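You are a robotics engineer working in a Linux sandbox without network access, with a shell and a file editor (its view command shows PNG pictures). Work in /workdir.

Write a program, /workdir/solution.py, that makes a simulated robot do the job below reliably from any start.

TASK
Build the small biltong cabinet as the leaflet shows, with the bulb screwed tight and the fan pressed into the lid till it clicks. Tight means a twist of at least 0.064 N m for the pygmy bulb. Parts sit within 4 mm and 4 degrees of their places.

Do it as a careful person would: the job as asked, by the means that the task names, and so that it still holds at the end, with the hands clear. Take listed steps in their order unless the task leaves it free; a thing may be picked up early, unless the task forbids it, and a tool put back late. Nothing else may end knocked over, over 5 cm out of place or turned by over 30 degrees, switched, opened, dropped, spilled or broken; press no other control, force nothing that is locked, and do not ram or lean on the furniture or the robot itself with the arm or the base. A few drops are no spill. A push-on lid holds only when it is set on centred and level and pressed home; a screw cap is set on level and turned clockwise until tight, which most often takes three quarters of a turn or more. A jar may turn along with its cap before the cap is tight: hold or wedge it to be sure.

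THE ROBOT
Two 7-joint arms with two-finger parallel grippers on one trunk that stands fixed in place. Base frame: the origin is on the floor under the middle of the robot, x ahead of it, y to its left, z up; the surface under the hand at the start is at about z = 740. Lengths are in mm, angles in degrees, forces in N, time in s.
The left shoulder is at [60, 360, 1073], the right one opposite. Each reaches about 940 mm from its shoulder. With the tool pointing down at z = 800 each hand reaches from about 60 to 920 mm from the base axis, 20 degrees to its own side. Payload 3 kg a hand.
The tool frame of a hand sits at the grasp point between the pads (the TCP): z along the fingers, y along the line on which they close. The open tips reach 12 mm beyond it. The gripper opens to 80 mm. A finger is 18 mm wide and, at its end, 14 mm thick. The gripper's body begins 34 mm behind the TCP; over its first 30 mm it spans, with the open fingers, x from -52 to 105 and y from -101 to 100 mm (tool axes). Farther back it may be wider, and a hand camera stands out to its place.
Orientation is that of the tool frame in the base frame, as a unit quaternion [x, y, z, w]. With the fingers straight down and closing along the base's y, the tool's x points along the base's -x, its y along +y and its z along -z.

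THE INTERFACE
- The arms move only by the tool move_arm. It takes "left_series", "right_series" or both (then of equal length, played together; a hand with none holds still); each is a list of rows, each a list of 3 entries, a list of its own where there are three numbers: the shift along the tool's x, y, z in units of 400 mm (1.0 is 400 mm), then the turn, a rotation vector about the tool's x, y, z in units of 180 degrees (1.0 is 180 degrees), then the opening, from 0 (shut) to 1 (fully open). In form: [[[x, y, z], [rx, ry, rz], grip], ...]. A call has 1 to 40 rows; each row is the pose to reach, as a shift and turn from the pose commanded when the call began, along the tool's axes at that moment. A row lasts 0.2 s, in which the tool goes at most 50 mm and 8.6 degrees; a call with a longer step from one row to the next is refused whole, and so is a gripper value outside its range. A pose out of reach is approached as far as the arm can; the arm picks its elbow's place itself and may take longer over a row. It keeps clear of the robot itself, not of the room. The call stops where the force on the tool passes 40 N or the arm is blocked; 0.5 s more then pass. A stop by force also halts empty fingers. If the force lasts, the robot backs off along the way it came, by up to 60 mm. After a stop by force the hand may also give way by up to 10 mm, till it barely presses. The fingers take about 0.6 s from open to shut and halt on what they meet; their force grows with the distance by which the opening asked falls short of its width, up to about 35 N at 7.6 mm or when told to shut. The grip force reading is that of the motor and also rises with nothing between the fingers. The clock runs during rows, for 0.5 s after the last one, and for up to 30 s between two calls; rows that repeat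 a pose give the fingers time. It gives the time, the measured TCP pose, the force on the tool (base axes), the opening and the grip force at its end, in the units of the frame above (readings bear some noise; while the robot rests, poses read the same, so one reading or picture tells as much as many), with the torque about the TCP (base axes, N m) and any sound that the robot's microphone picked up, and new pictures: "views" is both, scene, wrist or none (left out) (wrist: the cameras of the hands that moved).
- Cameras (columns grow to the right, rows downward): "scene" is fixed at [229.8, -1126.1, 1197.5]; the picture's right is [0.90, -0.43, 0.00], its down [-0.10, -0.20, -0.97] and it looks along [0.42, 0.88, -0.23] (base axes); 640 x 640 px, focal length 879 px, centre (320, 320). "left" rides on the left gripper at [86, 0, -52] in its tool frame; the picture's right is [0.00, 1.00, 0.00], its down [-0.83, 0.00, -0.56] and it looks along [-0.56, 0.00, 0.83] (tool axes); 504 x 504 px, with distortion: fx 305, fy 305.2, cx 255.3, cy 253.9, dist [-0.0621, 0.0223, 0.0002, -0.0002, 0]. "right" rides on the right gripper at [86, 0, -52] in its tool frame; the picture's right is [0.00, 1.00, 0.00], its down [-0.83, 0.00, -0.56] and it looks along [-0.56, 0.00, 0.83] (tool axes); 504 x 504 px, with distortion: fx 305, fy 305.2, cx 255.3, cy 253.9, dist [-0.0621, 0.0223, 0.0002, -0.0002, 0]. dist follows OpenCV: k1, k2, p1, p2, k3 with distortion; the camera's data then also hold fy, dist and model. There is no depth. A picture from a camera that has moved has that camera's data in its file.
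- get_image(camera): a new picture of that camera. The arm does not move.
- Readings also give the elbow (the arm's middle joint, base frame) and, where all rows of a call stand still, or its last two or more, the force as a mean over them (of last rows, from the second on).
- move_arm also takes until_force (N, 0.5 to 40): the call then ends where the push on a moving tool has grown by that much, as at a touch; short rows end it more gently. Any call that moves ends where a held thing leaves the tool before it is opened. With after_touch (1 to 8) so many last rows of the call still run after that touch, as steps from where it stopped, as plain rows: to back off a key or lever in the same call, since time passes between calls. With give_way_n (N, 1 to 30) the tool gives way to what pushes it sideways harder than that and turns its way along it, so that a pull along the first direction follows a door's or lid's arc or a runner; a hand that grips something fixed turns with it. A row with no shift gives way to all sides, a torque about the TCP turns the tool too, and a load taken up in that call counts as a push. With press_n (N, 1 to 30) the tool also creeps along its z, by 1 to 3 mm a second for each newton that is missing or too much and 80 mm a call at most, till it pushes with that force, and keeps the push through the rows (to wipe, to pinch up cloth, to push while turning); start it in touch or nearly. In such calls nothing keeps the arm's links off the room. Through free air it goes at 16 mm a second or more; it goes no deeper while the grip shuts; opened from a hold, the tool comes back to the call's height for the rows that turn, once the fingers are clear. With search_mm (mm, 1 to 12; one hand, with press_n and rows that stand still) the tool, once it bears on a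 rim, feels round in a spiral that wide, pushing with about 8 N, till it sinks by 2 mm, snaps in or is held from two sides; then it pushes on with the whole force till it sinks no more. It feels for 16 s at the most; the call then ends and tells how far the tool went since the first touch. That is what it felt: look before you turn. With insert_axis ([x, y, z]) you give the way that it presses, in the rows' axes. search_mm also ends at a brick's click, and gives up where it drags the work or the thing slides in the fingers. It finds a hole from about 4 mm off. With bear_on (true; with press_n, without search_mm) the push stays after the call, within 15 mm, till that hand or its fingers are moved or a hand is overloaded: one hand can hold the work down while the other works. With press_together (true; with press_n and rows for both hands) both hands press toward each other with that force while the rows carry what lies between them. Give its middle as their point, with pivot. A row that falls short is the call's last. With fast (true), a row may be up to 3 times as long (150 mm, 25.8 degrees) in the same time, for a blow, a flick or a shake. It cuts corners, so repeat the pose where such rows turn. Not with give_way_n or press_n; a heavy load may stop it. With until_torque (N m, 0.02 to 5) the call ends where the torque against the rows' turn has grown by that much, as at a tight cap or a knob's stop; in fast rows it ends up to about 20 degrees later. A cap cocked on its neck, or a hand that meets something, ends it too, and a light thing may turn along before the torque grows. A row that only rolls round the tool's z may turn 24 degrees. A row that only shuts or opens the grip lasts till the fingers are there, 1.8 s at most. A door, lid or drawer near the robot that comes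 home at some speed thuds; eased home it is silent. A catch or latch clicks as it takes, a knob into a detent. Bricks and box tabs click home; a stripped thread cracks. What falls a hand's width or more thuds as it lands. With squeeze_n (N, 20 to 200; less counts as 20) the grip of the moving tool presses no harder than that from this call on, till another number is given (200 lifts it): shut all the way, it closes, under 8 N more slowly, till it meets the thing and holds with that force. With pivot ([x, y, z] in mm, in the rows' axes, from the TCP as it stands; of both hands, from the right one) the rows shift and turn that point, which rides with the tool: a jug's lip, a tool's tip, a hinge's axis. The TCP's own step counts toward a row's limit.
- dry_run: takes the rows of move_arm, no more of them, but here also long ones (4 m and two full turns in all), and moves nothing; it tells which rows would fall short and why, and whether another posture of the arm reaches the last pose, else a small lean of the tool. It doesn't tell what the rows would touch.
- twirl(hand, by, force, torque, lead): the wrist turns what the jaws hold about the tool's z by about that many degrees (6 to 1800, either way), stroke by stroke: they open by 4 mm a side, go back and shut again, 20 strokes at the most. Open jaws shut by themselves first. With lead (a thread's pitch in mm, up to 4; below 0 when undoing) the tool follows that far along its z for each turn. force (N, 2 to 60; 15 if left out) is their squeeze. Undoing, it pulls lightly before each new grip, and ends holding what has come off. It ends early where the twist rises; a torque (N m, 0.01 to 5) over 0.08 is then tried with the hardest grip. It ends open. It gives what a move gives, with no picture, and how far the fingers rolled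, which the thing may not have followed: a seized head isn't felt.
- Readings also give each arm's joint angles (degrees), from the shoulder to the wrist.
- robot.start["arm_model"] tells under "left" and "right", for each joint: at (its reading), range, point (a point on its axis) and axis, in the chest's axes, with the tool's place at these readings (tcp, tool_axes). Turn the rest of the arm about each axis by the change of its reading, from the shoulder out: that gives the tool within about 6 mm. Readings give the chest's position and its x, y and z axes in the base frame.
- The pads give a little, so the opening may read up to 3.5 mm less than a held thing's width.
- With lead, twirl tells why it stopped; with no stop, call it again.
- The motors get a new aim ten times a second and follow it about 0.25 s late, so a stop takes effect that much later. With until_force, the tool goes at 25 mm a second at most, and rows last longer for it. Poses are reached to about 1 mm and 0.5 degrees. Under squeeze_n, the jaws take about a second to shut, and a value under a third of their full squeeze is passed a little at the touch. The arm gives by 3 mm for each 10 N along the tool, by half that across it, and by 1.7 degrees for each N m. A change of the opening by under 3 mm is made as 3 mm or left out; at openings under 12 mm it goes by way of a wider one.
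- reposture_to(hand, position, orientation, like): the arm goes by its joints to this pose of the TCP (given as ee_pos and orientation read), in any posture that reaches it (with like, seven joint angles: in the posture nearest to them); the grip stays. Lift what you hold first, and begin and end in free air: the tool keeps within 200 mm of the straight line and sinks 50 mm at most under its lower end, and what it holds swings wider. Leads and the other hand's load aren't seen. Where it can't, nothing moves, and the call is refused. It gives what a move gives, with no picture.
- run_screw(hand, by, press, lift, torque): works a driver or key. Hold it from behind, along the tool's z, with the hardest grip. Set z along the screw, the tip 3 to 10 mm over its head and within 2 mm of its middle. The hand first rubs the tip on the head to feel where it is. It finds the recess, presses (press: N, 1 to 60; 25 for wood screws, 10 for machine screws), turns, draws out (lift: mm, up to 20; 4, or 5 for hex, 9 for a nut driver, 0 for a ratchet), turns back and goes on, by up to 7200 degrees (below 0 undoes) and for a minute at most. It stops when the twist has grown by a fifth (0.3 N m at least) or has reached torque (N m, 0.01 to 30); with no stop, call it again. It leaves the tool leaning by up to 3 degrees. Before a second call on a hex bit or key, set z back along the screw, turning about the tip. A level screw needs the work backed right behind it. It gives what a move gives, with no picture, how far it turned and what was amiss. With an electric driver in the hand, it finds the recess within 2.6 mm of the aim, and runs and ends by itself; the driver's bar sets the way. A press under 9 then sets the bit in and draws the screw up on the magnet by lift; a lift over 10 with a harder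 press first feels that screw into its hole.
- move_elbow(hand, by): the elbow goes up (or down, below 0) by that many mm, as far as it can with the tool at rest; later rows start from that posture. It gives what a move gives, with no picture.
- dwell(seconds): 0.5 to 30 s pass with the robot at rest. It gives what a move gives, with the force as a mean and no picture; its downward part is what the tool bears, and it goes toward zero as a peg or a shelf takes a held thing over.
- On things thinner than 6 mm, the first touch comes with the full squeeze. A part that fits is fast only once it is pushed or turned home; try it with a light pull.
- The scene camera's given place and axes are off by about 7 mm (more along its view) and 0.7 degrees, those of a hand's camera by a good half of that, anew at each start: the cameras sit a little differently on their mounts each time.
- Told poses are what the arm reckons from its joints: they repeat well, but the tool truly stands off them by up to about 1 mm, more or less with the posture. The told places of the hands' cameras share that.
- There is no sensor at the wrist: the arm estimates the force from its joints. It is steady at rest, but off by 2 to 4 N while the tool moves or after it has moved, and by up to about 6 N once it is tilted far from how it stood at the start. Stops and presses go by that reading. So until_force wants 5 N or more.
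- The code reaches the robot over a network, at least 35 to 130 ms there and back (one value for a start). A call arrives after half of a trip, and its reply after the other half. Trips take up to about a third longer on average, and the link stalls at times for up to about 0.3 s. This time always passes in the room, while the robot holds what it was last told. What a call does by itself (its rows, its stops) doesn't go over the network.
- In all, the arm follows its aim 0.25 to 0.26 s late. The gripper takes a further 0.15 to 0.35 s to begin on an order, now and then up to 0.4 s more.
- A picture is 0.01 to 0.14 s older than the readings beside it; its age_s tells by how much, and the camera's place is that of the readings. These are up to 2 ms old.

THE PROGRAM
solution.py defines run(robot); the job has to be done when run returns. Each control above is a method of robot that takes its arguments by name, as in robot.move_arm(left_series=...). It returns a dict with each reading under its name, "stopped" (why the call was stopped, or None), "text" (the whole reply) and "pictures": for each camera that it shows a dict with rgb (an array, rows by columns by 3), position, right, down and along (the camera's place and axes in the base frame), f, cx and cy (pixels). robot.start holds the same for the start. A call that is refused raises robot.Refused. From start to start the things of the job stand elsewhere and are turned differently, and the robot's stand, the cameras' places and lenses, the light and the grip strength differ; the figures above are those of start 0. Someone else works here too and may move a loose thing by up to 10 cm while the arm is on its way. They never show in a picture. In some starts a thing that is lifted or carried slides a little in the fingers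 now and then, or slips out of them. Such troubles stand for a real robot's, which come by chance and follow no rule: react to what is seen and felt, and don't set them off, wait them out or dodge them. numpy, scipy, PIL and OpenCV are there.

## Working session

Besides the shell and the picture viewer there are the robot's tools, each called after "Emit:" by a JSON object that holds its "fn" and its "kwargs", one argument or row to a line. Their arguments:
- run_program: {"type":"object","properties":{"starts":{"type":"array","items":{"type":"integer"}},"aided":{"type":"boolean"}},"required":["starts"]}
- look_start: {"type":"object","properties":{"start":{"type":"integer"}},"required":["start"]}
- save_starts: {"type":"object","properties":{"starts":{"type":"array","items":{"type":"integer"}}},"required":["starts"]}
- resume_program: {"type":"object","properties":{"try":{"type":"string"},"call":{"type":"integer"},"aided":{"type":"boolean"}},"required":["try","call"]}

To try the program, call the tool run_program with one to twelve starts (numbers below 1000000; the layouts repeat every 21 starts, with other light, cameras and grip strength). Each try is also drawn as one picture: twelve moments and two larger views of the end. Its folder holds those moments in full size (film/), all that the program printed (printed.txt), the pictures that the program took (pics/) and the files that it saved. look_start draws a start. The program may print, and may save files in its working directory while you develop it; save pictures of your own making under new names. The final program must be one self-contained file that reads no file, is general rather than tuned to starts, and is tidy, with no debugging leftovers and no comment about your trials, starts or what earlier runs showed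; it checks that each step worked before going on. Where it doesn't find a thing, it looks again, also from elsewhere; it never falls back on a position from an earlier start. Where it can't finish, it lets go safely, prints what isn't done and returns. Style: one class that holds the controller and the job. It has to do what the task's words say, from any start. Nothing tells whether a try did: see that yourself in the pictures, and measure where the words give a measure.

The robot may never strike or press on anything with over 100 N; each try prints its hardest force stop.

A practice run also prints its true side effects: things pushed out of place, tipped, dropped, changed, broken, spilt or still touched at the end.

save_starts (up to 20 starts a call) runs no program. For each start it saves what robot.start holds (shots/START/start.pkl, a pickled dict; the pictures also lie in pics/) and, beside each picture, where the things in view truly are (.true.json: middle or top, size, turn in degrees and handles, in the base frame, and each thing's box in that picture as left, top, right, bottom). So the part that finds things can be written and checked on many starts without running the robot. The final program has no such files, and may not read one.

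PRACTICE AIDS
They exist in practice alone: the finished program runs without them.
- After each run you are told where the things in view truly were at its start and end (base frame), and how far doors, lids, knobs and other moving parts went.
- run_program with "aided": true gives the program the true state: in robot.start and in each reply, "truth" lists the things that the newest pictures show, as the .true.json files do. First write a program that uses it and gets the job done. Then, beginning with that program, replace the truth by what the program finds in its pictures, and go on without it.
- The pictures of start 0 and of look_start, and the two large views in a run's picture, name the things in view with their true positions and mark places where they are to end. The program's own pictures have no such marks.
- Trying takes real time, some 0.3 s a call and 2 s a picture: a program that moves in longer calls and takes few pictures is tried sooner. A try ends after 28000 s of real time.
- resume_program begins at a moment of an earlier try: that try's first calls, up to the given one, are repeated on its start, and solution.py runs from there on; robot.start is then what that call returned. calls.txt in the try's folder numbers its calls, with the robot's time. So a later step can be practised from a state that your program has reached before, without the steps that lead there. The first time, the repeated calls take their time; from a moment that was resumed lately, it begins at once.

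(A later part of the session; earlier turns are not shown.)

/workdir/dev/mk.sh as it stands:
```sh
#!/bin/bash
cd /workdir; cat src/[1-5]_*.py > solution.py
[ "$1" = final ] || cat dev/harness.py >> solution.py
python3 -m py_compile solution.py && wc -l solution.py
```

```bash
cd /workdir; sed -n 1,300p src/5_job.py
```

```text
    # ------------------------------------------------------------------ finding the parts

    def missing(self, part):
        """How many of a kind are neither built in nor known to lie somewhere."""
        needed = sum(name == part.name for name, _, _ in STEPS) or 1
        return needed - sum(other is part for other, _ in self.loose + self.built)

    def scan(self, views, parts):
        """Note the missing parts that the pictures show where nothing else is known to be, the surest first."""
        hits = [(quality - part.sure, view, part, pose) for view in views for part in parts if self.missing(part)
                for pose, quality in self.search(view, part, TABLE + part.rest, self.missing(part))]
        for margin, view, part, pose in sorted(hits, key=lambda hit: -hit[0]):
            if margin > -0.15 and self.missing(part) and self.is_vacant(part, pose):
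                pose, quality = self.fit_resting(view, part, pose, 12, 2)
                if quality * self.prominence(view, part, pose) > part.sure and self.is_vacant(part, pose):
                    self.loose.append((part, pose))

    def is_vacant(self, part, pose, margin=6, share=0.1):
        """Whether less than a share of the part would lie within a margin of any known thing, or in a thin one's place."""
        bulk = self.apply(pose, part.bulk)
        return all(np.mean(self.outside(at @ other.box, bulk) < max(margin, 7 - min(other.size[:2]))) < share
                   for other, at in self.things())

    def sweep(self, stations):
        views = []
        for hand, position, heading, pitch in stations:
            self.travel(hand, self.frame(position) @ self.attitude(heading, pitch))
            views.append(self.look(hand))
        return views

    def survey(self):
        """Sweep over the table, from other sides each time, till no part is missing."""
        parts = [self.parts[name] for name in HANDLING]
        for stations in SWEEPS:
            if any(self.missing(part) for part in parts):
                self.scan(self.sweep(stations), parts)
        self.racks = [(part.rack, pose) for part, pose in self.loose if part.rack]

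    def views_round(self, target, distance):
        hand = "left" if target[1] > 60 else "right"
        self.opening[hand] = 80
        return [self.view_from(hand, target, distance, turn) for turn in (-70, 0, 70)]

    def recover(self, part):
        """Find a part that has gone astray, however it lies: first about where it was last, then all over the table."""
        last = self.lost.get(part.name)
        for stations in [None] * (last is not None) + SWEEPS:
            views = self.sweep(stations) if stations else self.views_round((*self.centre(part, last)[:2], TABLE + 30), 340)
            standing = [pose for view in views for pose, _ in self.search(view, part, TABLE + part.rest)[:1]]
            hits = [self.fit_free(views, part, pose) for pose in standing + [last] * (last is not None)]
            tried = []
            for guess, quality in sorted(hits + self.search_fallen(views, part), key=lambda hit: -hit[1]):
                middle = self.centre(part, guess)
                if len(tried) < 3 and quality > PLAUSIBLE and self.is_vacant(part, guess, -1, 0.3) \
                        and all(norm(middle - other) > 20 for other in tried):
                    tried.append(middle)
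                    if self.confirm(part, guess):
                        return self.lost.pop(part.name, None)
        raise LookupError(f"no {part.name} is to be seen")

    def confirm(self, part, guess):
        """Look closely at what may be the part, or the part another way round, and note it if it is."""
        views = self.views_round(self.centre(part, guess), 160 + part.radii.max())
        turns = [(0, 0, 0)] * 2 + [(0, 180, 0)] * 2 + {"clear panel": [(0, 90, 0)] * 2, "post": [(0, 0, 45)]}.get(part.name, [])
        pose, quality = max((self.fit_free(views, part, guess @ self.turned(part, turn)) for turn in turns),
                            key=lambda fit: fit[1])
        found = quality > 0.8 * part.sure and self.is_vacant(part, pose, -1, 0.3)
        if found:
            self.loose.append((part, self.settled(part, pose)))
        return found

    def settled(self, part, pose):
        """A measured pose, made level and set on the table where it is nearly so."""
        poses = [pose @ end for end in part.ends]
        if part.name == "rod" or not part.symmetry:
            poses = [pose @ self.frame(turn=np.eye(3)[0 if part.symmetry else 2] * turn) for turn in range(360)]
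        pose = max(poses, key=lambda pose: pose[2, 2] + pose[2, 1] * (not part.symmetry))
        axis = np.abs(pose[2, :3]).argmax()
        tilt = np.degrees(np.cross(np.eye(3)[axis] * np.sign(pose[2, axis]), pose[2, :3]))
        if norm(tilt) < 4:
            pose = pose @ self.turned(part, -tilt)
        gap = self.apply(pose, part.bulk)[:, 2].min() - TABLE
        return self.raised(pose, -gap * (gap < 3.5))

    def landmark(self):
        """What shows best of the cabinet as far as it is built, and its place in it."""
        places = {part.name: place for part, place in self.built}
        if "lid" in places:
            return self.parts["lid"], places["lid"]
        return self.parts["base" if self.missing_in_cabinet("post") else "frame"], np.eye(4)

    def missing_in_cabinet(self, name):
        return sum(step[0] == name for step in STEPS) - sum(part.name == name for part, _ in self.built)

    def see_cabinet(self, view):
        """Measure anew where the cabinet stands. Tells whether the picture shows it about where it was."""
        part, place = self.landmark()
        pose, quality = self.fit_resting(view, part, self.cabinet @ place, 7, 3)
        if quality > 0.8 * part.sure:
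            self.cabinet = pose @ inv(place)
        return quality > 0.8 * part.sure

    def find_cabinet(self, hand):
        """Look at the cabinet from above, from several sides if need be, and search for it if it was moved."""
        part, place = self.landmark()
        for turn in (0, 50, -50):
            view = self.view_from(hand, self.apply(self.cabinet @ place, (0, 0, part.top)), 250, turn)
            if self.see_cabinet(view):
                return
            built, self.built = self.built, []
            hits = self.search(view, part, (self.cabinet @ place)[2, 3])
            self.built = built
            for pose, quality in hits[:1]:
                if quality > part.sure:
                    self.cabinet = self.nearest_turn(part, pose, self.cabinet @ place) @ inv(place)
                    return
        raise RuntimeError("the cabinet is not to be seen")

    def nearest_turn(self, part, pose, wanted):
        """Of the poses that look the same, the one that is turned most like the wanted one."""
        turn = self.yaw_of(inv(pose) @ wanted)
        return pose @ self.frame(turn=(0, 0, turn - self.wrapped(turn, part.symmetry or 1e-3)))

    def calibrate(self, hand):
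        """Find how a camera truly sits on its mount, from views of the base and of the hand's own pads."""
        base, views = self.parts["base"], []
        self.opening[hand] = 80
        self.find_cabinet(hand)
        for distance, heading, pitch, roll in CALIBRATION_VIEWS:
            attitude = self.attitude(self.bearing(hand, self.cabinet) + heading, pitch, roll)
            pose = self.aimed(hand, self.apply(self.cabinet, (0, 0, base.top)), distance, attitude)
            if self.room(hand, pose, self.obstacles(self.things())) > 30:
                self.go(hand, pose)
                views.append(self.look(hand))
        spread = np.array([10, 10, 2, 0, 0, 3, 8, 8, 8, 1.5, 1.5, 1.5])
        shape = self.moved(self.cabinet, base.shape)
        sights = [(view, shape, self.screens(view, base, self.cabinet), True) for view in views]
        x = self.refine(sights, self.cabinet, spread, (8, 5, 3, 2), np.zeros(12))
        sights += [(view, self.moved(view.tool, self.pad_borders(hand)), [], False) for view in views[:4]]
        x = self.refine(sights, self.cabinet, spread, (6, 4, 3, 2, 1.5), x)
        pose, rough = self.cabinet @ self.frame(x[:3], x[3:6]), self.mount_error[hand]
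        self.mount_error[hand] = rough @ self.frame(x[6:9], x[9:])
        if min(self.quality([view], base, pose) for view in views) < PLAUSIBLE:
            self.mount_error[hand] = rough
            raise RuntimeError("the pictures of the base disagree")
        self.cabinet = pose

    # ------------------------------------------------------------------ picking up and letting go

    def grasps(self, part, pose):
        """The ways to take a part. One that is tipped may be taken from its side, to be stood up and taken again."""
        offset, height, turn = part.grip
        axis, most = part.lean
        leans = [(lean * axis, lean * (1 - axis), False) for lean in np.linspace(-most, most, 2 * (most // 3) + 1)]
        if not self.is_upright(pose) and part.name in ("post", "shield", "bulb"):
            leans += [(-pitch, 0, True) for pitch in range(10, 80, 5)]
        for hand, end, heading, (pitch, roll, regrip) in product(SHOULDER, part.ends, range(0, 360, turn), leans):
            pivot = self.frame(turn=(0, 0, heading)) @ self.frame((-offset, 0, height - 8 * regrip))
            tool = end @ pivot @ self.attitude(0, pitch, roll)
            if (pose @ tool)[2, 2] < 0.1:
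                lowest = self.apply(pose @ tool @ self.finger_box(part.jaws[0]), CORNERS)[:, 2].min()
                back = self.frame((0, 0, -np.clip(max(TABLE + 2 - lowest, 5 * regrip), 0, 9) * (lowest > TABLE - 12)))
                shut = pivot @ self.attitude(0, pitch) @ back
                cost = self.strain(hand, pose @ tool, part.heading) + 2 * abs(roll) + 10 * regrip
                yield SimpleNamespace(part=part, hand=hand, tool=tool @ back, held=inv(shut), pivot=inv(shut) @ pivot,
                                      cost=cost + (8 * part.hands.index(hand) if hand in part.hands else 150),
                                      regrip=regrip, heading=-1.8 * ROLL_MIDDLE[hand] if regrip else part.heading)

    def choose_grasp(self, part, pose):
        """The easiest way to take a part that keeps clear of the other things; None if there is none."""
        others, racks, own = (self.obstacles(things) for things in (self.things(), self.racks, [(part, pose)]))
        fingers = self.finger_box(part.jaws[1])
        best = SimpleNamespace(cost=1e3)
        for way in sorted(self.grasps(part, pose), key=lambda way: way.cost):
            if way.cost < best.cost:
                tool = pose @ way.tool
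                gap = min(self.room(way.hand, tool, own) + 4, self.room(way.hand, tool, others) - 5,
                          self.clearance(tool, [fingers], others) + 3)
                way.cost += 2 * max(0, 15 - gap) + 100 * (gap < 4) if gap > -3 else np.inf
                way.cost += 8 * max(0, -self.room(way.hand, tool, racks, fingers))
                if way.cost < best.cost and (self.is_upright(pose) or self.gets_to(way.hand, tool)):
                    best = way
        return best if best.cost < 1e3 else None

    def gets_to(self, hand, tool):
        """Whether the arm can come down from aloft to a leaning tool pose."""
        state = self.split(hand, tool)
        if norm(state[3:5]) < 35:
            return True
        aloft = self.in_reach(hand, self.frame((*state[:2], TRAVEL_HEIGHT)) @ self.attitude(state[5]))
        return self.can_follow(hand, self.path(hand, aloft, 100)[::-4][::-1] + [tool @ self.frame((0, 0, -45)), tool])

    def standoff(self, part):
        """How far from its grasp the hand stands to see a part whole."""
        return max(part.top - part.grip[1], 0) + 55 + 0.5 * norm(part.size[:2])

    def next_loose(self, part):
        """The pose of the loose part of a kind to take next: a stray one first, and else the nearest."""
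        if part.name in self.lost or not any(other is part for other, _ in self.loose):
            self.recover(part)
        ranks = {k: (self.is_laid_out(part, pose), norm(pose[:3, 3] - SHOULDER[part.hands[0]]))
                 for k, (other, pose) in enumerate(self.loose) if other is part}
        return self.loose.pop(min(ranks, key=ranks.get))[1]

    def is_laid_out(self, part, pose):
        return self.is_upright(pose) and abs(pose[2, 3] - TABLE - part.rest) < 4

    def see_loose(self, view, part, pose):
        """A closer measurement of a loose part. From afar, a post's turn can hardly be told."""
        turns = (0, 12, -12, 24, -24, 36, -36) if part.name == "post" else [0]
        fits = [self.fit_resting(view, part, pose @ self.frame(turn=(0, 0, turn)), 15, 7) for turn in turns]
        return max(fits, key=lambda fit: fit[1])

    def fetch(self, part):
        """Get a part into a hand the way it is fitted, standing it up or drawing it out first if it has fallen."""
        for _ in range(10):
            pose = self.next_loose(part)
            self.lost[part.name] = pose
            way = self.choose_grasp(part, pose)
            if not way:
                self.slide_out(part, pose)
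            elif self.pick(way, pose):
                if not way.regrip:
                    return
                self.free_hands()
        raise LookupError(f"the {part.name} can't be taken")

    def pick(self, way, pose):
        """Pick up a part, looking before the hand goes down and again before it shuts. Tells whether it is held."""
        hand, part, stands = way.hand, way.part, self.is_upright(pose)
        width, self.opening[hand], squeeze = part.jaws
        back = way.tool @ self.frame((0, 0, -self.standoff(part) if stands else -45))
        self.travel(hand, pose @ back)
        if stands:
            view, expected = self.look(hand), pose
            pose, quality = self.see_loose(view, part, expected)
            if quality < 0.7 * part.sure:
                return self.look_again(view, part)
            if norm(self.turn_of(inv(expected) @ pose)) > 8:
                self.loose.append((part, pose))
                del self.lost[part.name]
                return False
            self.go(hand, self.in_reach(hand, pose @ back))
        if self.close_in(way, pose):
            self.set_jaws(hand, 0, squeeze_n=squeeze)
            if abs(self.width[hand] - width) < 3:
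                self.load, way.origin = way, pose if stands else self.stand_for(way)
                del self.lost[part.name]
                self.go(hand, self.raised(self.tool[hand], 40), 15)
                return True
            self.set_jaws(hand, part.jaws[1])
        self.go(hand, self.in_reach(hand, pose @ back), 20)
        return False

    def look_again(self, view, part):
        """A part that is not where it was may stand elsewhere in the same picture."""
        known = len(self.loose)
        self.scan([view] * (part.rest == 0), [part])
        if len(self.loose) > known:
            del self.lost[part.name]
        return False

    def stand_for(self, way):
        """Where a part that was picked up tipped can be stood: the bulb in its socket, a panel in its rack."""
        part = way.part
        if part.name == "bulb":
            return self.raised(self.cabinet, STEPS[0][1][2] + part.stop)
        places = [pose for rack, pose in self.racks if rack is part.rack and "panel" in part.name and self.is_vacant(part, pose)]
        return (places + [self.frame((*STAGE[way.hand], TABLE + part.size[1] * (part.name == "rod")))])[0]

    def slide_out(self, part, pose):
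        """Draw a part that can't be gripped into the open under the fingertips, and a flat panel on to the table's edge."""
        hand, middle = "left", self.centre(part, pose)
        if "panel" not in part.name or abs(pose[2, 1]) < 0.5:
            raise LookupError(f"the {part.name} can't be reached")
        way_out = CLEARING - middle[:2]
        stops = [(middle[:2] + way_out * min(1, 160 / norm(way_out)), 0)]
        spots = list(product((0, -30, 30), (84, 50, 118, 20, 148)))
        if middle[2] < TABLE + 5 and norm(way_out) < 95:
            turn = self.wrapped(OVERHANG[1] - np.degrees(np.arctan2(pose[1, 2], pose[0, 2])), 360 / len(part.ends))
            stops, spots = [(CLEARING, 0), (CLEARING, turn), (OVERHANG[0], turn)], spots[:1]
        moves = [self.frame((*place, middle[2]), (0, 0, turn)) @ self.frame(-middle) for place, turn in stops]
        points, best = self.obstacles(self.things()), (np.inf, None)
        for (x, z), heading, pitch in product(spots, range(0, 360, 10), (0, -20, 20)):
            tool = self.frame(self.apply(pose, (x, 0, z))) @ self.attitude(heading, pitch) @ self.frame((0, 0, -14))
            tools = [tool] + [move @ tool for move in moves]
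            cost = sum(self.strain(hand, tool, 0) for tool in tools) + 0.3 * np.hypot(x, z - 84) + 150 * abs(tool[:3, 1] @ pose[:3, 1])
            if cost < best[0] and min(self.room(hand, tool, points) for tool in tools) > 8:
                best = cost, tool
        if best[1] is None:
            raise LookupError(f"the {part.name} can't be reached")
        self.opening[hand] = 44
        self.travel(hand, self.raised(best[1], 25))
        if self.move(hand, self.raised(best[1], -25), 2, until_force=6):
            grip = self.tool[hand]
            for move in moves:
                goal = move @ grip
                if self.move(hand, self.raised(goal, self.tool[hand][2, 3] - goal[2, 3]), 10, press_n=8):
                    break
            self.lost[part.name] = self.tool[hand] @ inv(grip) @ pose
```

```bash
cd /workdir; sed -n 301,600p src/5_job.py
```

```text
        self.go(hand, self.raised(self.tool[hand], 40), 15)

    def close_in(self, way, pose):
        """Bring the open fingers round a part. Tells whether they got there and it still stands between them."""
        hand, part, grasp = way.hand, way.part, pose @ way.tool
        self.move(hand, grasp @ self.frame((0, 0, -max(part.top - part.grip[1], 0) - 22)), 5, until_force=8)
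        self.move(hand, grasp, 4, until_force=8)
        if norm(self.tool[hand][:3, 3] - grasp[:3, 3]) > 4:
            return False
        return part.rest > 0 or self.fit_resting(self.look(hand), part, pose, 4, 2)[1] > PLAUSIBLE

    def see_load(self, view):
        """Measure how the load lies in the fingers. The further it seems to have slid, the clearer that must be."""
        load, fits = self.load, []
        for slide, doubt in ((1, 0), (4, 0.07), (9, 0.1), (16, 0.11)):
            spread = np.array(load.part.play) * (slide ** 0.5, 1, slide, 1, min(slide, 9), 1)
            pose, quality = self.fit([view], load.part, view.tool @ load.held, spread, view.tool @ load.pivot)
            fits.append((quality - doubt, pose))
        quality, pose = max(fits, key=lambda fit: fit[0])
        if quality > PLAUSIBLE:
            load.held = inv(view.tool) @ pose
        return quality > PLAUSIBLE

    def load_pose(self):
        return self.tool[self.load.hand] @ self.load.held

    def height_over(self, seat):
        return self.load_pose()[2, 3] - seat[2, 3]

    def sink(self, seat, height, force, step=1.5):
        """Lower the load to a height over its seat. Tells whether it touched something on the way."""
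        hand, drop = self.load.hand, self.height_over(seat) - height
        return drop > 0 and self.move(hand, self.raised(self.tool[hand], -drop), step, until_force=force)

    def let_go(self):
        """Open, and rise to where the camera sees the part."""
        hand, part, self.load = self.load.hand, self.load.part, None
        self.set_jaws(hand, part.jaws[1])
        self.go(hand, self.raised(self.tool[hand], 35), 12)
        self.go(hand, self.in_reach(hand, self.raised(self.tool[hand], self.standoff(part) - 35)))

    def put_down(self, place):
        """Stand the load at a place."""
        load = self.load
        place = self.easiest_turn(place)
        self.travel(load.hand, self.raised(place, 40) @ inv(load.held))
        self.see_load(self.look(load.hand))
        self.go(load.hand, self.raised(place, 40) @ inv(load.held), 15)
        for force in (7, 12):
            self.sink(place, 12, force, 4) or self.sink(place, -10, force)
            if self.height_over(place) < 12:
                self.let_go()
                return place
        raise RuntimeError(f"something is in the way of the {load.part.name}")

    # ------------------------------------------------------------------ fitting a part

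    def easiest_turn(self, seat):
        """Of the ways round in which the load fits its seat, the one that suits the arm."""
        load = self.load
        seats = [seat @ self.frame(turn=(0, 0, turn)) for turn in range(0, 360, load.part.symmetry or 10)]
        return min(seats, key=lambda seat: self.strain(load.hand, seat @ inv(load.held), load.heading))

    def between_supports(self, view, part, seat):
        """A seat, corrected by where the two posts or panels that take the part's ends truly stand."""
        kind, support = ("end panel", "end panel") if part.name == "rod" else ("post", "post top")
        poses = [pose for other, pose in self.things() if other.name == kind]
        poses = sorted(poses, key=lambda pose: norm(pose[:2, 3] - seat[:2, 3]))[:2]
        shifts = []
        for pose in poses:
            found, quality = self.fit([view], self.parts[support], pose, (2, 2, 0, 0, 0, 0))
            shifts.append((found - pose)[:3, 3] * (quality > 0.8 * self.parts[support].sure))
        span = poses[1][:3, 3] - poses[0][:3, 3]
        turn = np.degrees(np.cross(span, shifts[1] - shifts[0])[2] / (span @ span))
        return self.frame(np.mean(shifts, axis=0)) @ seat @ self.frame(turn=(0, 0, turn))

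    def inspect(self, place):
        """Carry the load to where the camera sees both it and the cabinet; measure both, and tell the seat."""
        load = self.load
        outward, up = load.part.overlook
        for _ in range(3):
            aside = self.frame(outward * self.unit(place[:3, 3] * (1, 1, 0)) + (0, 0, up))
            self.travel(load.hand, self.cabinet @ aside @ place @ inv(load.held))
            view = self.look(load.hand)
            if not self.see_load(view):
                raise RuntimeError(f"the {load.part.name} is askew in the fingers")
            if load.part.name == "lid":
                return self.cabinet @ place
            if self.see_cabinet(view):
                if load.part.name in ("end panel", "clear panel", "rod"):
                    return self.between_supports(view, load.part, self.cabinet @ place)
                return self.cabinet @ place
            self.find_cabinet(load.hand)
        raise RuntimeError("the cabinet is hidden")

    def line_up(self, seat):
        """Bring the load true over its seat. Each correction ends going down, as the insertion will."""
        hand, part = self.load.hand, self.load.part
        over = self.raised(seat, part.rim + HOVER)
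        self.go(hand, self.raised(over, max(0, self.height_over(over))) @ inv(self.load.held))
        self.go(hand, self.raised(over, 3) @ inv(self.load.held), 20)
        ends = np.array([(-1, 0, 0), (1, 0, 0)]) * part.size[0] * (part.symmetry > 0)
        for attempt in range(6):
            pose = self.load_pose()
            turn = self.turn_of(over @ inv(pose))
            if attempt and np.abs(self.apply(over, ends) - self.apply(pose, ends))[:, :2].max() < part.tolerance:
                return
            turn *= np.abs(turn) > (0.35, 0.35, 0.1 if part.symmetry else 5)
            goal = self.frame(over[:3, 3], turn) @ self.frame(-pose[:3, 3]) @ self.tool[hand]
            self.play(hand, [self.raised(goal, height) for height in (6, 10, 7, 4, 2, 0)])

    def engages(self, seat):
        """Lower the load past the rim of its seat. Tells whether it went in."""
        load, part = self.load, self.load.part
        touched = self.sink(seat, part.rim - 6, 7)
        caught = self.height_over(seat) - part.rim
        if touched and caught > -2.5:  # the touch tells better than the eye how low it hangs in the fingers
            load.held = inv(self.tool[load.hand]) @ self.raised(self.load_pose(), -caught)
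        if caught < -2.5 and part.rim > 100:  # a panel that is caught by one corner gives way by turning
            self.see_load(self.look(load.hand))
            ends = self.apply(inv(seat) @ self.load_pose(), [(-part.size[0], 0, 0), (part.size[0], 0, 0)])
            caught = ends[:, 2].max() - part.rim
        return caught < -2.5

    def slides_home(self, seat):
        """Lower an engaged load, with more force where it sticks. Tells whether it came to rest in its seat."""
        part = self.load.part
        for force in (8, 12, 18):
            touched = self.sink(seat, part.stop + 12, force, 4) or self.sink(seat, part.stop - 9, force)
            if self.height_over(seat) < part.stop + 3.5:
                return touched
        return self.height_over(seat) < part.rim / 2

    def set_in(self, place):
        """Set the load into its place, aiming anew and a little aside after each miss. Tells the seat."""
        hand, part = self.load.hand, self.load.part
        place = inv(self.cabinet) @ self.easiest_turn(self.cabinet @ place)
        for aside in ((0, 0), (0, 0), (1, 0), (-1, 0), (0, 1), (0, -1), (2, 0), (-2, 0), (0, 2), (0, -2)):
            seat = self.inspect(place)
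            self.line_up(seat @ self.frame(1.5 * part.tolerance * np.array((*aside, 0))))
            if self.engages(seat) and self.slides_home(seat):
                return seat
            self.go(hand, self.raised(self.tool[hand], part.rim + 15 - self.height_over(seat)), 10)
        raise RuntimeError(f"the {part.name} doesn't go in")

    def screw_tight(self):
        """Turn the bulb in till a twist well over the one asked for no longer moves it."""
        load = self.load
        self.play(load.hand, [self.tool[load.hand]] * 3, press_n=6)
        self.load, tight = None, 0
        for _ in range(6):
            reply = self.call("twirl", hand=load.hand, by=90 if tight else 720, force=15, torque=0.15, lead=2.8)
            tight = tight + 1 if "rose to the torque" in reply["text"] else 0
            if tight == 2:
                break
        self.load = load
        return tight == 2

    def press_till_click(self, seat):
        for force in (14, 22, 30):
            if not self.clicked():
                self.sink(seat, -14, force)

    def clicked(self):
        return "snap" in self.sounds or "click" in self.sounds

    def press_from_above(self, hand, part, pose, force):
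        """Push a part that stands in its place down with the shut fingertips."""
        self.set_jaws(hand, 0)
        above = self.frame(self.apply(pose, (0, 0, part.top + 22))) @ self.attitude(self.split(hand, self.tool[hand])[5])
        self.fly(hand, self.raised(above, 20))
        self.move(hand, self.raised(above, -32), 1.5, until_force=force)
        self.go(hand, self.in_reach(hand, self.raised(above, self.standoff(part) - 30)), 20)
        self.set_jaws(hand, part.jaws[1])

    def examine(self, hand, part, seat):
        """Look at a part that was let go, from more sides if it seems amiss: its pose, and how far off that is."""
        fits, place = [], inv(self.cabinet) @ seat
        for turn in (0, 60, -60):
            view = self.view_from(hand, self.apply(seat, (0, 0, part.top)), 250, turn) if turn else self.look(hand)
            if turn and part.name != "lid" and self.see_cabinet(view):
                seat = self.cabinet @ place
            pose, quality = self.fit([view], part, seat, (3, 3, 10, 1, 1, 3))
            offset = norm(self.apply(pose, part.bulk) - self.apply(seat, part.bulk), axis=1).mean()
            if quality > max(PLAUSIBLE, 0.6 * part.sure):
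                if offset < 4:
                    return pose, offset
                fits.append((quality, pose, offset))
        if not fits:
            self.lost[part.name] = seat
            raise RuntimeError(f"the {part.name} is not where it was put")
        return max(fits, key=lambda fit: fit[0])[1:]

    def install(self, part, place):
        """One of the leaflet's steps, checked by eye."""
        if part.name == "lid":
            self.find_cabinet(part.hands[0])
        self.fetch(part)
        hand, self.sounds = self.load.hand, ""
        seat = self.set_in(place)
        fast = True
        if part.name == "bulb":
            fast = self.screw_tight()
        if part.name == "fan":
            self.press_till_click(seat)
        self.let_go()
        if part.name == "fan":
            if not self.clicked():
                self.press_from_above(hand, part, seat, 30)
            fast = self.clicked()
        pose, offset = self.examine(hand, part, seat)
        if offset > 4 and part.top > 100:
            self.press_from_above(hand, part, pose, 15)
            pose, offset = self.examine(hand, part, seat)
        if offset > 4 or not fast:
            self.loose.append((part, pose))
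            raise RuntimeError(f"the {part.name} doesn't sit right")
        self.built.append((part, place))

    # ------------------------------------------------------------------ the job

    def clear_site(self, margin):
        """Put the fan aside if it lies within so much of the cabinet's site."""
        fan, site = self.parts["fan"], self.frame((*SITE, TABLE)) @ self.parts["base"].box
        if all(self.outside(site, pose[:3, 3]) < margin for part, pose in self.loose if part is fan):
            self.fetch(fan)
            self.loose.append((fan, self.put_down(self.frame((*SIDING, TABLE)))))

    def place_base(self):
        """Bring the base to the site, or back to it if someone has moved it."""
        base = self.parts["base"]
        if self.built:
            if norm(self.cabinet[:2, 3] - SITE) < 12 and abs(self.wrapped(self.yaw_of(self.cabinet), 180)) < 8:
                return
            self.loose.append((self.built.pop()[0], self.cabinet))
        self.fetch(base)
        self.cabinet = self.nearest_turn(base, self.put_down(self.frame((*SITE, TABLE))), np.eye(4))
        self.built.append((base, np.eye(4)))

    def attempt(self, action, *arguments):
        """Carry out a step; after a setback, start it afresh."""
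        for remaining in (4, 3, 2, 1, 0):
            try:
                self.free_hands()
                return action(*arguments)
            except RuntimeError as setback:
                print(f"Setback: {setback}.")
                if not remaining:
                    raise

    def free_hands(self):
        """Put a load back where it came from."""
        if self.load:
            part, origin = self.load.part, self.load.origin
            self.loose.append((part, self.put_down(origin)))

    def withdraw(self):
        """Leave the hands empty and clear of the work, whatever has gone wrong."""
        for _ in range(3):
            try:
                self.free_hands()
                for hand in SHOULDER:
                    self.park(hand)
                return
            except RuntimeError as setback:
                print(f"Setback: {setback}.")
                if self.load:
                    self.move(self.load.hand, self.raised(self.tool[self.load.hand], -200), 4, until_force=7)
                    self.let_go()

    def build(self):
        try:
            self.survey()
            self.attempt(self.clear_site, 40)
            self.attempt(self.place_base)
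            for hand in SHOULDER:
                self.attempt(self.calibrate, hand)
                self.attempt(self.place_base)
            for name, position, turn in STEPS:
                if name == "post" and self.missing_in_cabinet(name) == len(SOCKETS):
                    self.attempt(self.clear_site, 150)  # the hand needs that much room beside the posts
                self.attempt(self.install, self.parts[name], self.frame(position, (0, 0, turn)))
            print("The cabinet is built.")
        except (RuntimeError, LookupError) as setback:
            left = (["base"] + [name for name, _, _ in STEPS])[len(self.built):]
            print(f"Stopped, as {setback}. Not done: {', '.join(left)}.")
        self.withdraw()


def run(robot):
    CabinetBuilder(robot).build()
```

```bash
cd /workdir; cat dev/harness.py; cat dev/x2.py; cat dev/sum.sh; cat dev/ed.py; ls runs | tail -30
```

```text
# ---------------- dev harness
import pickle, time, traceback, sys, builtins
np.set_printoptions(precision=1, suppress=True, linewidth=220)
NAMES={'cabinet base':'base','pygmy bulb':'bulb','slotted drip shield':'shield','grooved post':'post','notched end panel':'end panel','clear wide panel':'clear panel','hanging rod':'rod','cabinet lid':'lid','blue fan':'fan'}
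def log(*a): builtins.print(*a,file=open('log.txt','a'))
def print(*a):
    log(*a)
    if not str(a[0]).startswith('Setback'): builtins.print(*a)
class Spy:
    def __init__(s, r): s.r=r; s.start=r.start; s.Refused=r.Refused; s.n=0; s.truth=None; s.t=0; s.B=None; s.inhand=None; s.fuse=None
    def __getattr__(s, k):
        def f(**kw):
            if k=='dry_run':
                rep=s.r.dry_run(**kw); s.n+=1; log('   dry',rep['text'][:150]); return rep
            L=s.B and s.B.load; cut=False
            if L and k=='move_arm' and s.fuse is not None and L.hand+'_series' in kw:
                rows=kw[L.hand+'_series']; P=np.array([[0,0,0]]+[r[0] for r in rows])*400; d=np.cumsum(norm(np.diff(P,axis=0),axis=1))
                if d[-1]<s.fuse: s.fuse-=d[-1]
                else:
                    i=max(0,int(np.argmax(d>=s.fuse))-1); rows=(rows+[rows[-1]]*3)[:min(40,i+4)]; s.fuse=None; cut=True
                    kw=dict(kw); kw[L.hand+'_series']=[[a,b,min(1,(L.part.jaws[0]+10)/80) if j>=i else g] for j,(a,b,g) in enumerate(rows)]
            rep=getattr(s.r,k)(**kw); s.n+=1; s.t=rep.get('t',s.t)
            if cut: rep=dict(rep,stopped='(rig) the held thing left the tool')
            if k=='get_image': s.truth=rep.get('truth')
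            else:
                h='left' if 'left_series' in kw or kw.get('hand')=='left' else 'right'
                if rep.get('heard'): log(f'   [{s.n}] t={s.t:.0f} HEARD',rep['heard'])
                if rep['stopped'] and 'as much as was asked' not in rep['stopped'] and 'twist' not in rep['stopped']: log(f'   [{s.n}] t={s.t:.0f} STOP',rep['stopped'][:120],rep[h+'_ee_pos'],rep[h+'_gripper_width'],rep[h+'_joint angles'] if 'blocked' in rep['stopped'] else '')
                if kw.get('press_n',0)>6: log('   drag',s.B.tool[h][:3,3],'->',rep[h+'_ee_pos'],rep[h+'_ft_force'],s.B.split(h,s.B.tool[h])[3:])
                if k=='twirl': log('   twirl',rep.get('fingers rolled'),rep[h+'_ee_pos'],(rep['stopped'] or '')[-30:])
                s.last=rep
            L=s.B and s.B.load
            if L and k!='get_image' and 'left the tool' in str(rep['stopped']):
                s.r.dwell(seconds=1); s.n+=1
                for cam in('scene',L.hand):
                    r2=s.r.get_image(camera=cam); s.n+=1
                    cv2.imwrite(f'drop{s.n}_{cam}.png',r2['pictures'][cam]['rgb'][:,:,::-1])
                    log('   FELL',L.part.name,'from',L.origin[:3,3],'bottom',s.B.load_pose()[2,3].round(),[(t['centre'],t['tilt']) for t in r2.get('truth',[]) if NAMES.get(t['name'])==L.part.name and t['tilt']>3],cam)
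            elif L and rep.get('truth') and k!='get_image':
                T=s.B.frame(rep[L.hand+'_ee_pos'],Rotation.from_quat(rep[L.hand+'_orientation']).as_rotvec(degrees=True))
                tr=[t for t in rep['truth'] if NAMES.get(t['name'])==L.part.name]
                if tr:
                    t=min(tr,key=lambda t:norm(s.B.centre(L.part,T@L.held)-t['centre'])); c=s.B.apply(inv(T),t['centre'])
                    if not hasattr(L,'c'): L.c=c
                    if norm(c-L.c)>3: log(f"   [{s.n}] t={s.t:.0f} DRIFT {L.part.name}",c-L.c,'tilt',t['tilt'],'at',t['centre'],'tcp',T[:3,3],'w',rep[L.hand+'_gripper_width']); L.c=c
            return rep
        return f
class Dev(CabinetBuilder):
    nv=0
    def look(s, hand):
        v=super().look(hand); s.nv+=1; v.id=s.nv; v.truth=s.robot.truth
        cv2.imwrite(f'v{v.id:03d}.png', v.rgb.astype(np.uint8)[:,:,::-1])
        pickle.dump(dict({k:x for k,x in vars(v).items() if k not in('rgb','chroma')},grey=s.grey[hand],mount_error=dict(s.mount_error),width=dict(s.width),loose=[(p.name,P) for p,P in s.loose],built=[(p.name,P) for p,P in s.built],cabinet=s.cabinet,load=s.load and dict(vars(s.load),part=s.load.part.name),call=s.robot.n,mounts=s.mounts,greys=s.grey,opening=s.opening,racks=[(next(p.name for p in s.parts.values() if p.rack is r),P) for r,P in s.racks],lost=s.lost),open(f'v{v.id:03d}.pkl','wb'))
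        return v
    def vs(s, view, part, pose):
        n={'post top':'post'}.get(part.name,part.name)
        tr=[t for t in view.truth or [] if NAMES.get(t['name'])==n]
        if not tr: return ''
        zc={'base':28.5,'lid':16,'shield':38.5}.get(n,part.box[2,3]); c=s.apply(pose,(0,0,zc))
        t=min(tr,key=lambda t:norm(c-t['centre']))
        return f"err {c-t['centre']} tilt {t['tilt']}"+(f" dyaw {s.wrapped(s.yaw_of(pose)-t['yaw'],90):.1f}" if part.symmetry else '')
    def fit(s, views, part, pose, spread, pivot=None, slack=3):
        P,q=super().fit(views,part,pose,spread,pivot,slack); view=views[-1]
        who=sys._getframe(1).f_code.co_name
        if who=='attune': log('   pads q%.2f'%q,(P-pose)[:3,3]); return P,q
        if who=='fit_resting': who=sys._getframe(2).f_code.co_name
        pv=pose if pivot is None else pivot; d=inv(pv)@P@inv(pose)@pv
        pickle.dump((view.id,who,part.name,pose,spread,pivot,P,q),open('fits.pkl','ab'))
        if who=='see_load': s.qs.append(round(q,2))
        elif who not in('scan','search','<listcomp>','see_loose','search_fallen','fit_free','<genexpr>'): log(f'   v{view.id} {who} {part.name} q{q:.2f} at {P[:3,3]} d {d[:3,3]} {s.turn_of(d)}',s.vs(view,part,P))
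        return P,q
    def see_load(s, view):
        s.qs=[]; L=s.load; h=L.held
        try: return super().see_load(view)
        finally: d=inv(L.pivot)@L.held@inv(h)@L.pivot; log(f'   v{view.id} see_load {L.part.name} q',*s.qs,f'd {d[:3,3]} {s.turn_of(d)}',s.vs(view,L.part,view.tool@L.held))
    def see_loose(s, view, part, pose):
        P,q=super().see_loose(view,part,pose); log(f'   v{view.id} see_loose {part.name} q{q:.2f} at {P[:3,3]} d {(P-pose)[:3,3]} {s.turn_of(inv(pose)@P)}',s.vs(view,part,P)); return P,q
    def scan(s, views, parts):
        n=len(s.loose); super().scan(views,parts); log(f'   v{s.nv} scan:',*[f'{p.name}({P[0,3]:.0f},{P[1,3]:.0f},{P[2,3]:.0f})' for p,P in s.loose[n:]])
    def choose_grasp(s, part, pose, *a):
        w=super().choose_grasp(part,pose,*a)
        if w: st=s.split(w.hand,pose@w.tool); log(f'   grasp {part.name} {w.hand} {st} cost {w.cost:.0f} over {s.overreach(w.hand,pose@w.tool):.0f}')
        else: log('   no grasp',part.name,pose[:3,3])
        return w
    def sink(s, seat, height, force, step=1.5):
        h=super().sink(seat,height,force,step)
        if step<4 or h: log(f'   sink to {height:.1f} F{force}: {s.height_over(seat):.1f}',h,(inv(seat)@s.load_pose())[:2,3],s.robot.last[s.load.hand+'_ft_force'])
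        return h
    def set_jaws(s, hand, opening, **k):
        super().set_jaws(hand,opening,**k); log(f'   [{s.robot.n}] t={s.robot.t:.0f} jaws {opening} -> {s.width[hand]}',s.tool[hand][:3,3])
    def line_up(s, seat):
        n=s.robot.n; super().line_up(seat); d=inv(seat)@s.load_pose(); log(f'   lined up in {s.robot.n-n}',d[:3,3].round(2).tolist(),s.turn_of(d).round(2).tolist())
    def calibrate(s, hand):
        super().calibrate(hand); m=s.mount_error[hand]; log('   mount',hand,m[:3,3].round(2).tolist(),s.turn_of(m).round(2).tolist(),'cab',s.cabinet[:3,3],round(s.yaw_of(s.cabinet),2))
    def tell(s, part, P): return f'({s.centre(part,P).round().astype(int)}|{np.degrees(np.arccos(np.clip(P[2,2],-1,1))):.0f})'.replace(' ',',')
    def search_fallen(s, views, part):
        t0=time.time(); H=super().search_fallen(views,part); s.lastview=views[-1]
        log(f'   v{s.nv} search_fallen {part.name} {time.time()-t0:.0f}s',*[f'{q:.2f}{s.tell(part,P)}' for P,q in sorted(H,key=lambda h:-h[1])[:4]],'truth',{(*t['centre'],t['tilt']) for v in views for t in v.truth or [] if NAMES.get(t['name'])==part.name and t['tilt']>3}); return H
    def fit_free(s, views, part, pose):
        P,q=super().fit_free(views,part,pose); s.qs=getattr(s,'qs',[])+[round(q,2)]; s.lastview=views[-1]; return P,q
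    def confirm(s, part, guess):
        s.qs=[]; r=super().confirm(part,guess); log(f'   v{s.nv} confirm {s.tell(part,guess)} q',*s.qs,r,*([s.tell(part,s.loose[-1][1]),s.vs(s.lastview,part,s.loose[-1][1])] if r else [])); return r
    def slide_out(s, part, pose):
        super().slide_out(part,pose); log(f'   [{s.robot.n}] t={s.robot.t:.0f} slid',s.tell(part,pose),'->',s.tell(part,s.lost[part.name]))
    def attempt(s, action, *a):
        log(f'== [{s.robot.n}] t={s.robot.t:.0f} real={time.time()-T0:.0f}',action.__name__,a and getattr(a[0],'name',a[0]))
        return super().attempt(action,*a)
def run(robot):
    global T0; T0=time.time()
    try:
        R=Spy(robot); R.B=Dev(R); R.B.build()
    except Exception: print(traceback.format_exc()[-600:])
def A(x):
    if isinstance(x,tuple): return np.array(x[1])
    if isinstance(x,dict): return {k:A(v) for k,v in x.items()}
    if isinstance(x,list): return [A(v) for v in x]
    return x
def restore(robot):
    global T0; T0=time.time(); R=Spy(robot); st=dict(robot.start)
    if not st.get('pictures') or len(st['pictures'])<3: st['pictures']={h:robot.get_image(camera=h)['pictures'][h] for h in SHOULDER}
    R.start=st; B=R.B=Dev(R)
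    if 'STATE' in globals():
        d=A(STATE); B.mount_error=d['mount_error']; B.grey={h:np.float32(g) for h,g in d['greys'].items()}; B.mounts=d['mounts']; B.cabinet=d['cabinet']; B.opening=d['opening']
        B.loose=[(B.parts[n],P) for n,P in d['loose']]; B.built=[(B.parts[n],P) for n,P in d['built']]
        B.load=d['load'] and SimpleNamespace(**dict(d['load'],part=B.parts[d['load']['part']]))
        if hasattr(B,'racks'): B.racks=[(B.parts[n].rack,P) for n,P in d['racks']] if d['racks'] else [(p.rack,P) for p,P in B.loose if p.rest]+[(B.parts['post'].rack,B.frame((x,y,746))) for x in (738,802) for y in (353,417)]; B.lost=d.get('lost') or {}
    return B
def steps(B,first,fuses):
    for (name,position,turn),fuse in zip(STEPS[first:],fuses):
        B.robot.fuse=fuse; n=len(B.built)
        try: B.attempt(B.install,B.parts[name],B.frame(position,(0,0,turn))); log('RESULT',name,fuse,'ok')
        except (RuntimeError,LookupError) as e:
            log('RESULT',name,fuse,'FAILED',e); B.robot.r.get_image(camera='scene'); B.lost.clear(); B.withdraw()
def run(robot):
    try:
        B=restore(robot); B.built.append((B.parts['post'],B.frame(STEPS[5][1])))
        steps(B,6,[200,None,200])
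    except Exception: print(traceback.format_exc()[-900:])
#!/bin/bash
# usage: sum.sh runnumber
for d in /workdir/runs/$1_start*; do echo "## $(basename $d): $(tail -1 $d/log.txt | cut -c1-110)"; grep -E "Setback|FELL|HEARD|STOP|DRIFT|scan:$" $d/log.txt | grep -v "HEARD snap" | cut -c1-170 | sed 's/  */ /g' | uniq | head -${2:-12}; done
import glob
def sub(a,b):
    hits=[f for f in sorted(glob.glob('/workdir/src/*.py')) if a in open(f).read()]
    assert len(hits)==1,(a,hits); s=open(hits[0]).read(); assert s.count(a)==1,(a,s.count(a)); open(hits[0],'w').write(s.replace(a,b))
def method(name,new):
    """replace a whole method by new text ('' deletes it)"""
    import re
    for f in sorted(glob.glob('/workdir/src/*.py')):
        s=open(f).read(); m=re.search(r'(    @staticmethod\n)?    def %s\(.*?(?=\n\n    [@d#]|\n\n\n|\n*\Z)'%name,s,re.S)
        if m:
            open(f,'w').write(s[:m.start()]+new.strip('\n')+s[m.end():] if new else s[:m.start()]+s[m.end()+2:]); return
    raise KeyError(name)
024_start10
024_start11
024_start2
024_start3
024_start4
024_start5
024_start6
024_start8
025_start10
025_start11
025_start2
025_start3
025_start4
025_start5
025_start6
025_start8
026_start11
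026_start13
026_start14
026_start15
026_start16
026_start17
026_start18
026_start19
026_start2
026_start3
026_start5
026_start6
027_start0
028_start11
```

```bash
cd /workdir; dev/mk.sh; python3 dev/smoke.py q 0 7 2>&1 | tail -5
```

```text
1499 solution.py
The cabinet is built.
0 371 2719 80 over 2 roll 138 9s base:l-9/0/c0 shield:r205/42/c27 fan:r29/0/c0 rod:r90/0/c72 rod:r90/0/c69 lid:r195/21/c12 fan:r20/0/c0
    between_supports end panel 15 [ 598.   140.  1050.5   -0.     0.    90. ]
The cabinet is built.
7 371 2709 80 over 2 roll 134 10s fan:r-48/0/c9 base:l-17/0/c0 shield:r202/33/c18 rod:r90/0/c72 rod:r90/0/c69 lid:r190/21/c11 fan:r20/0/c0
```

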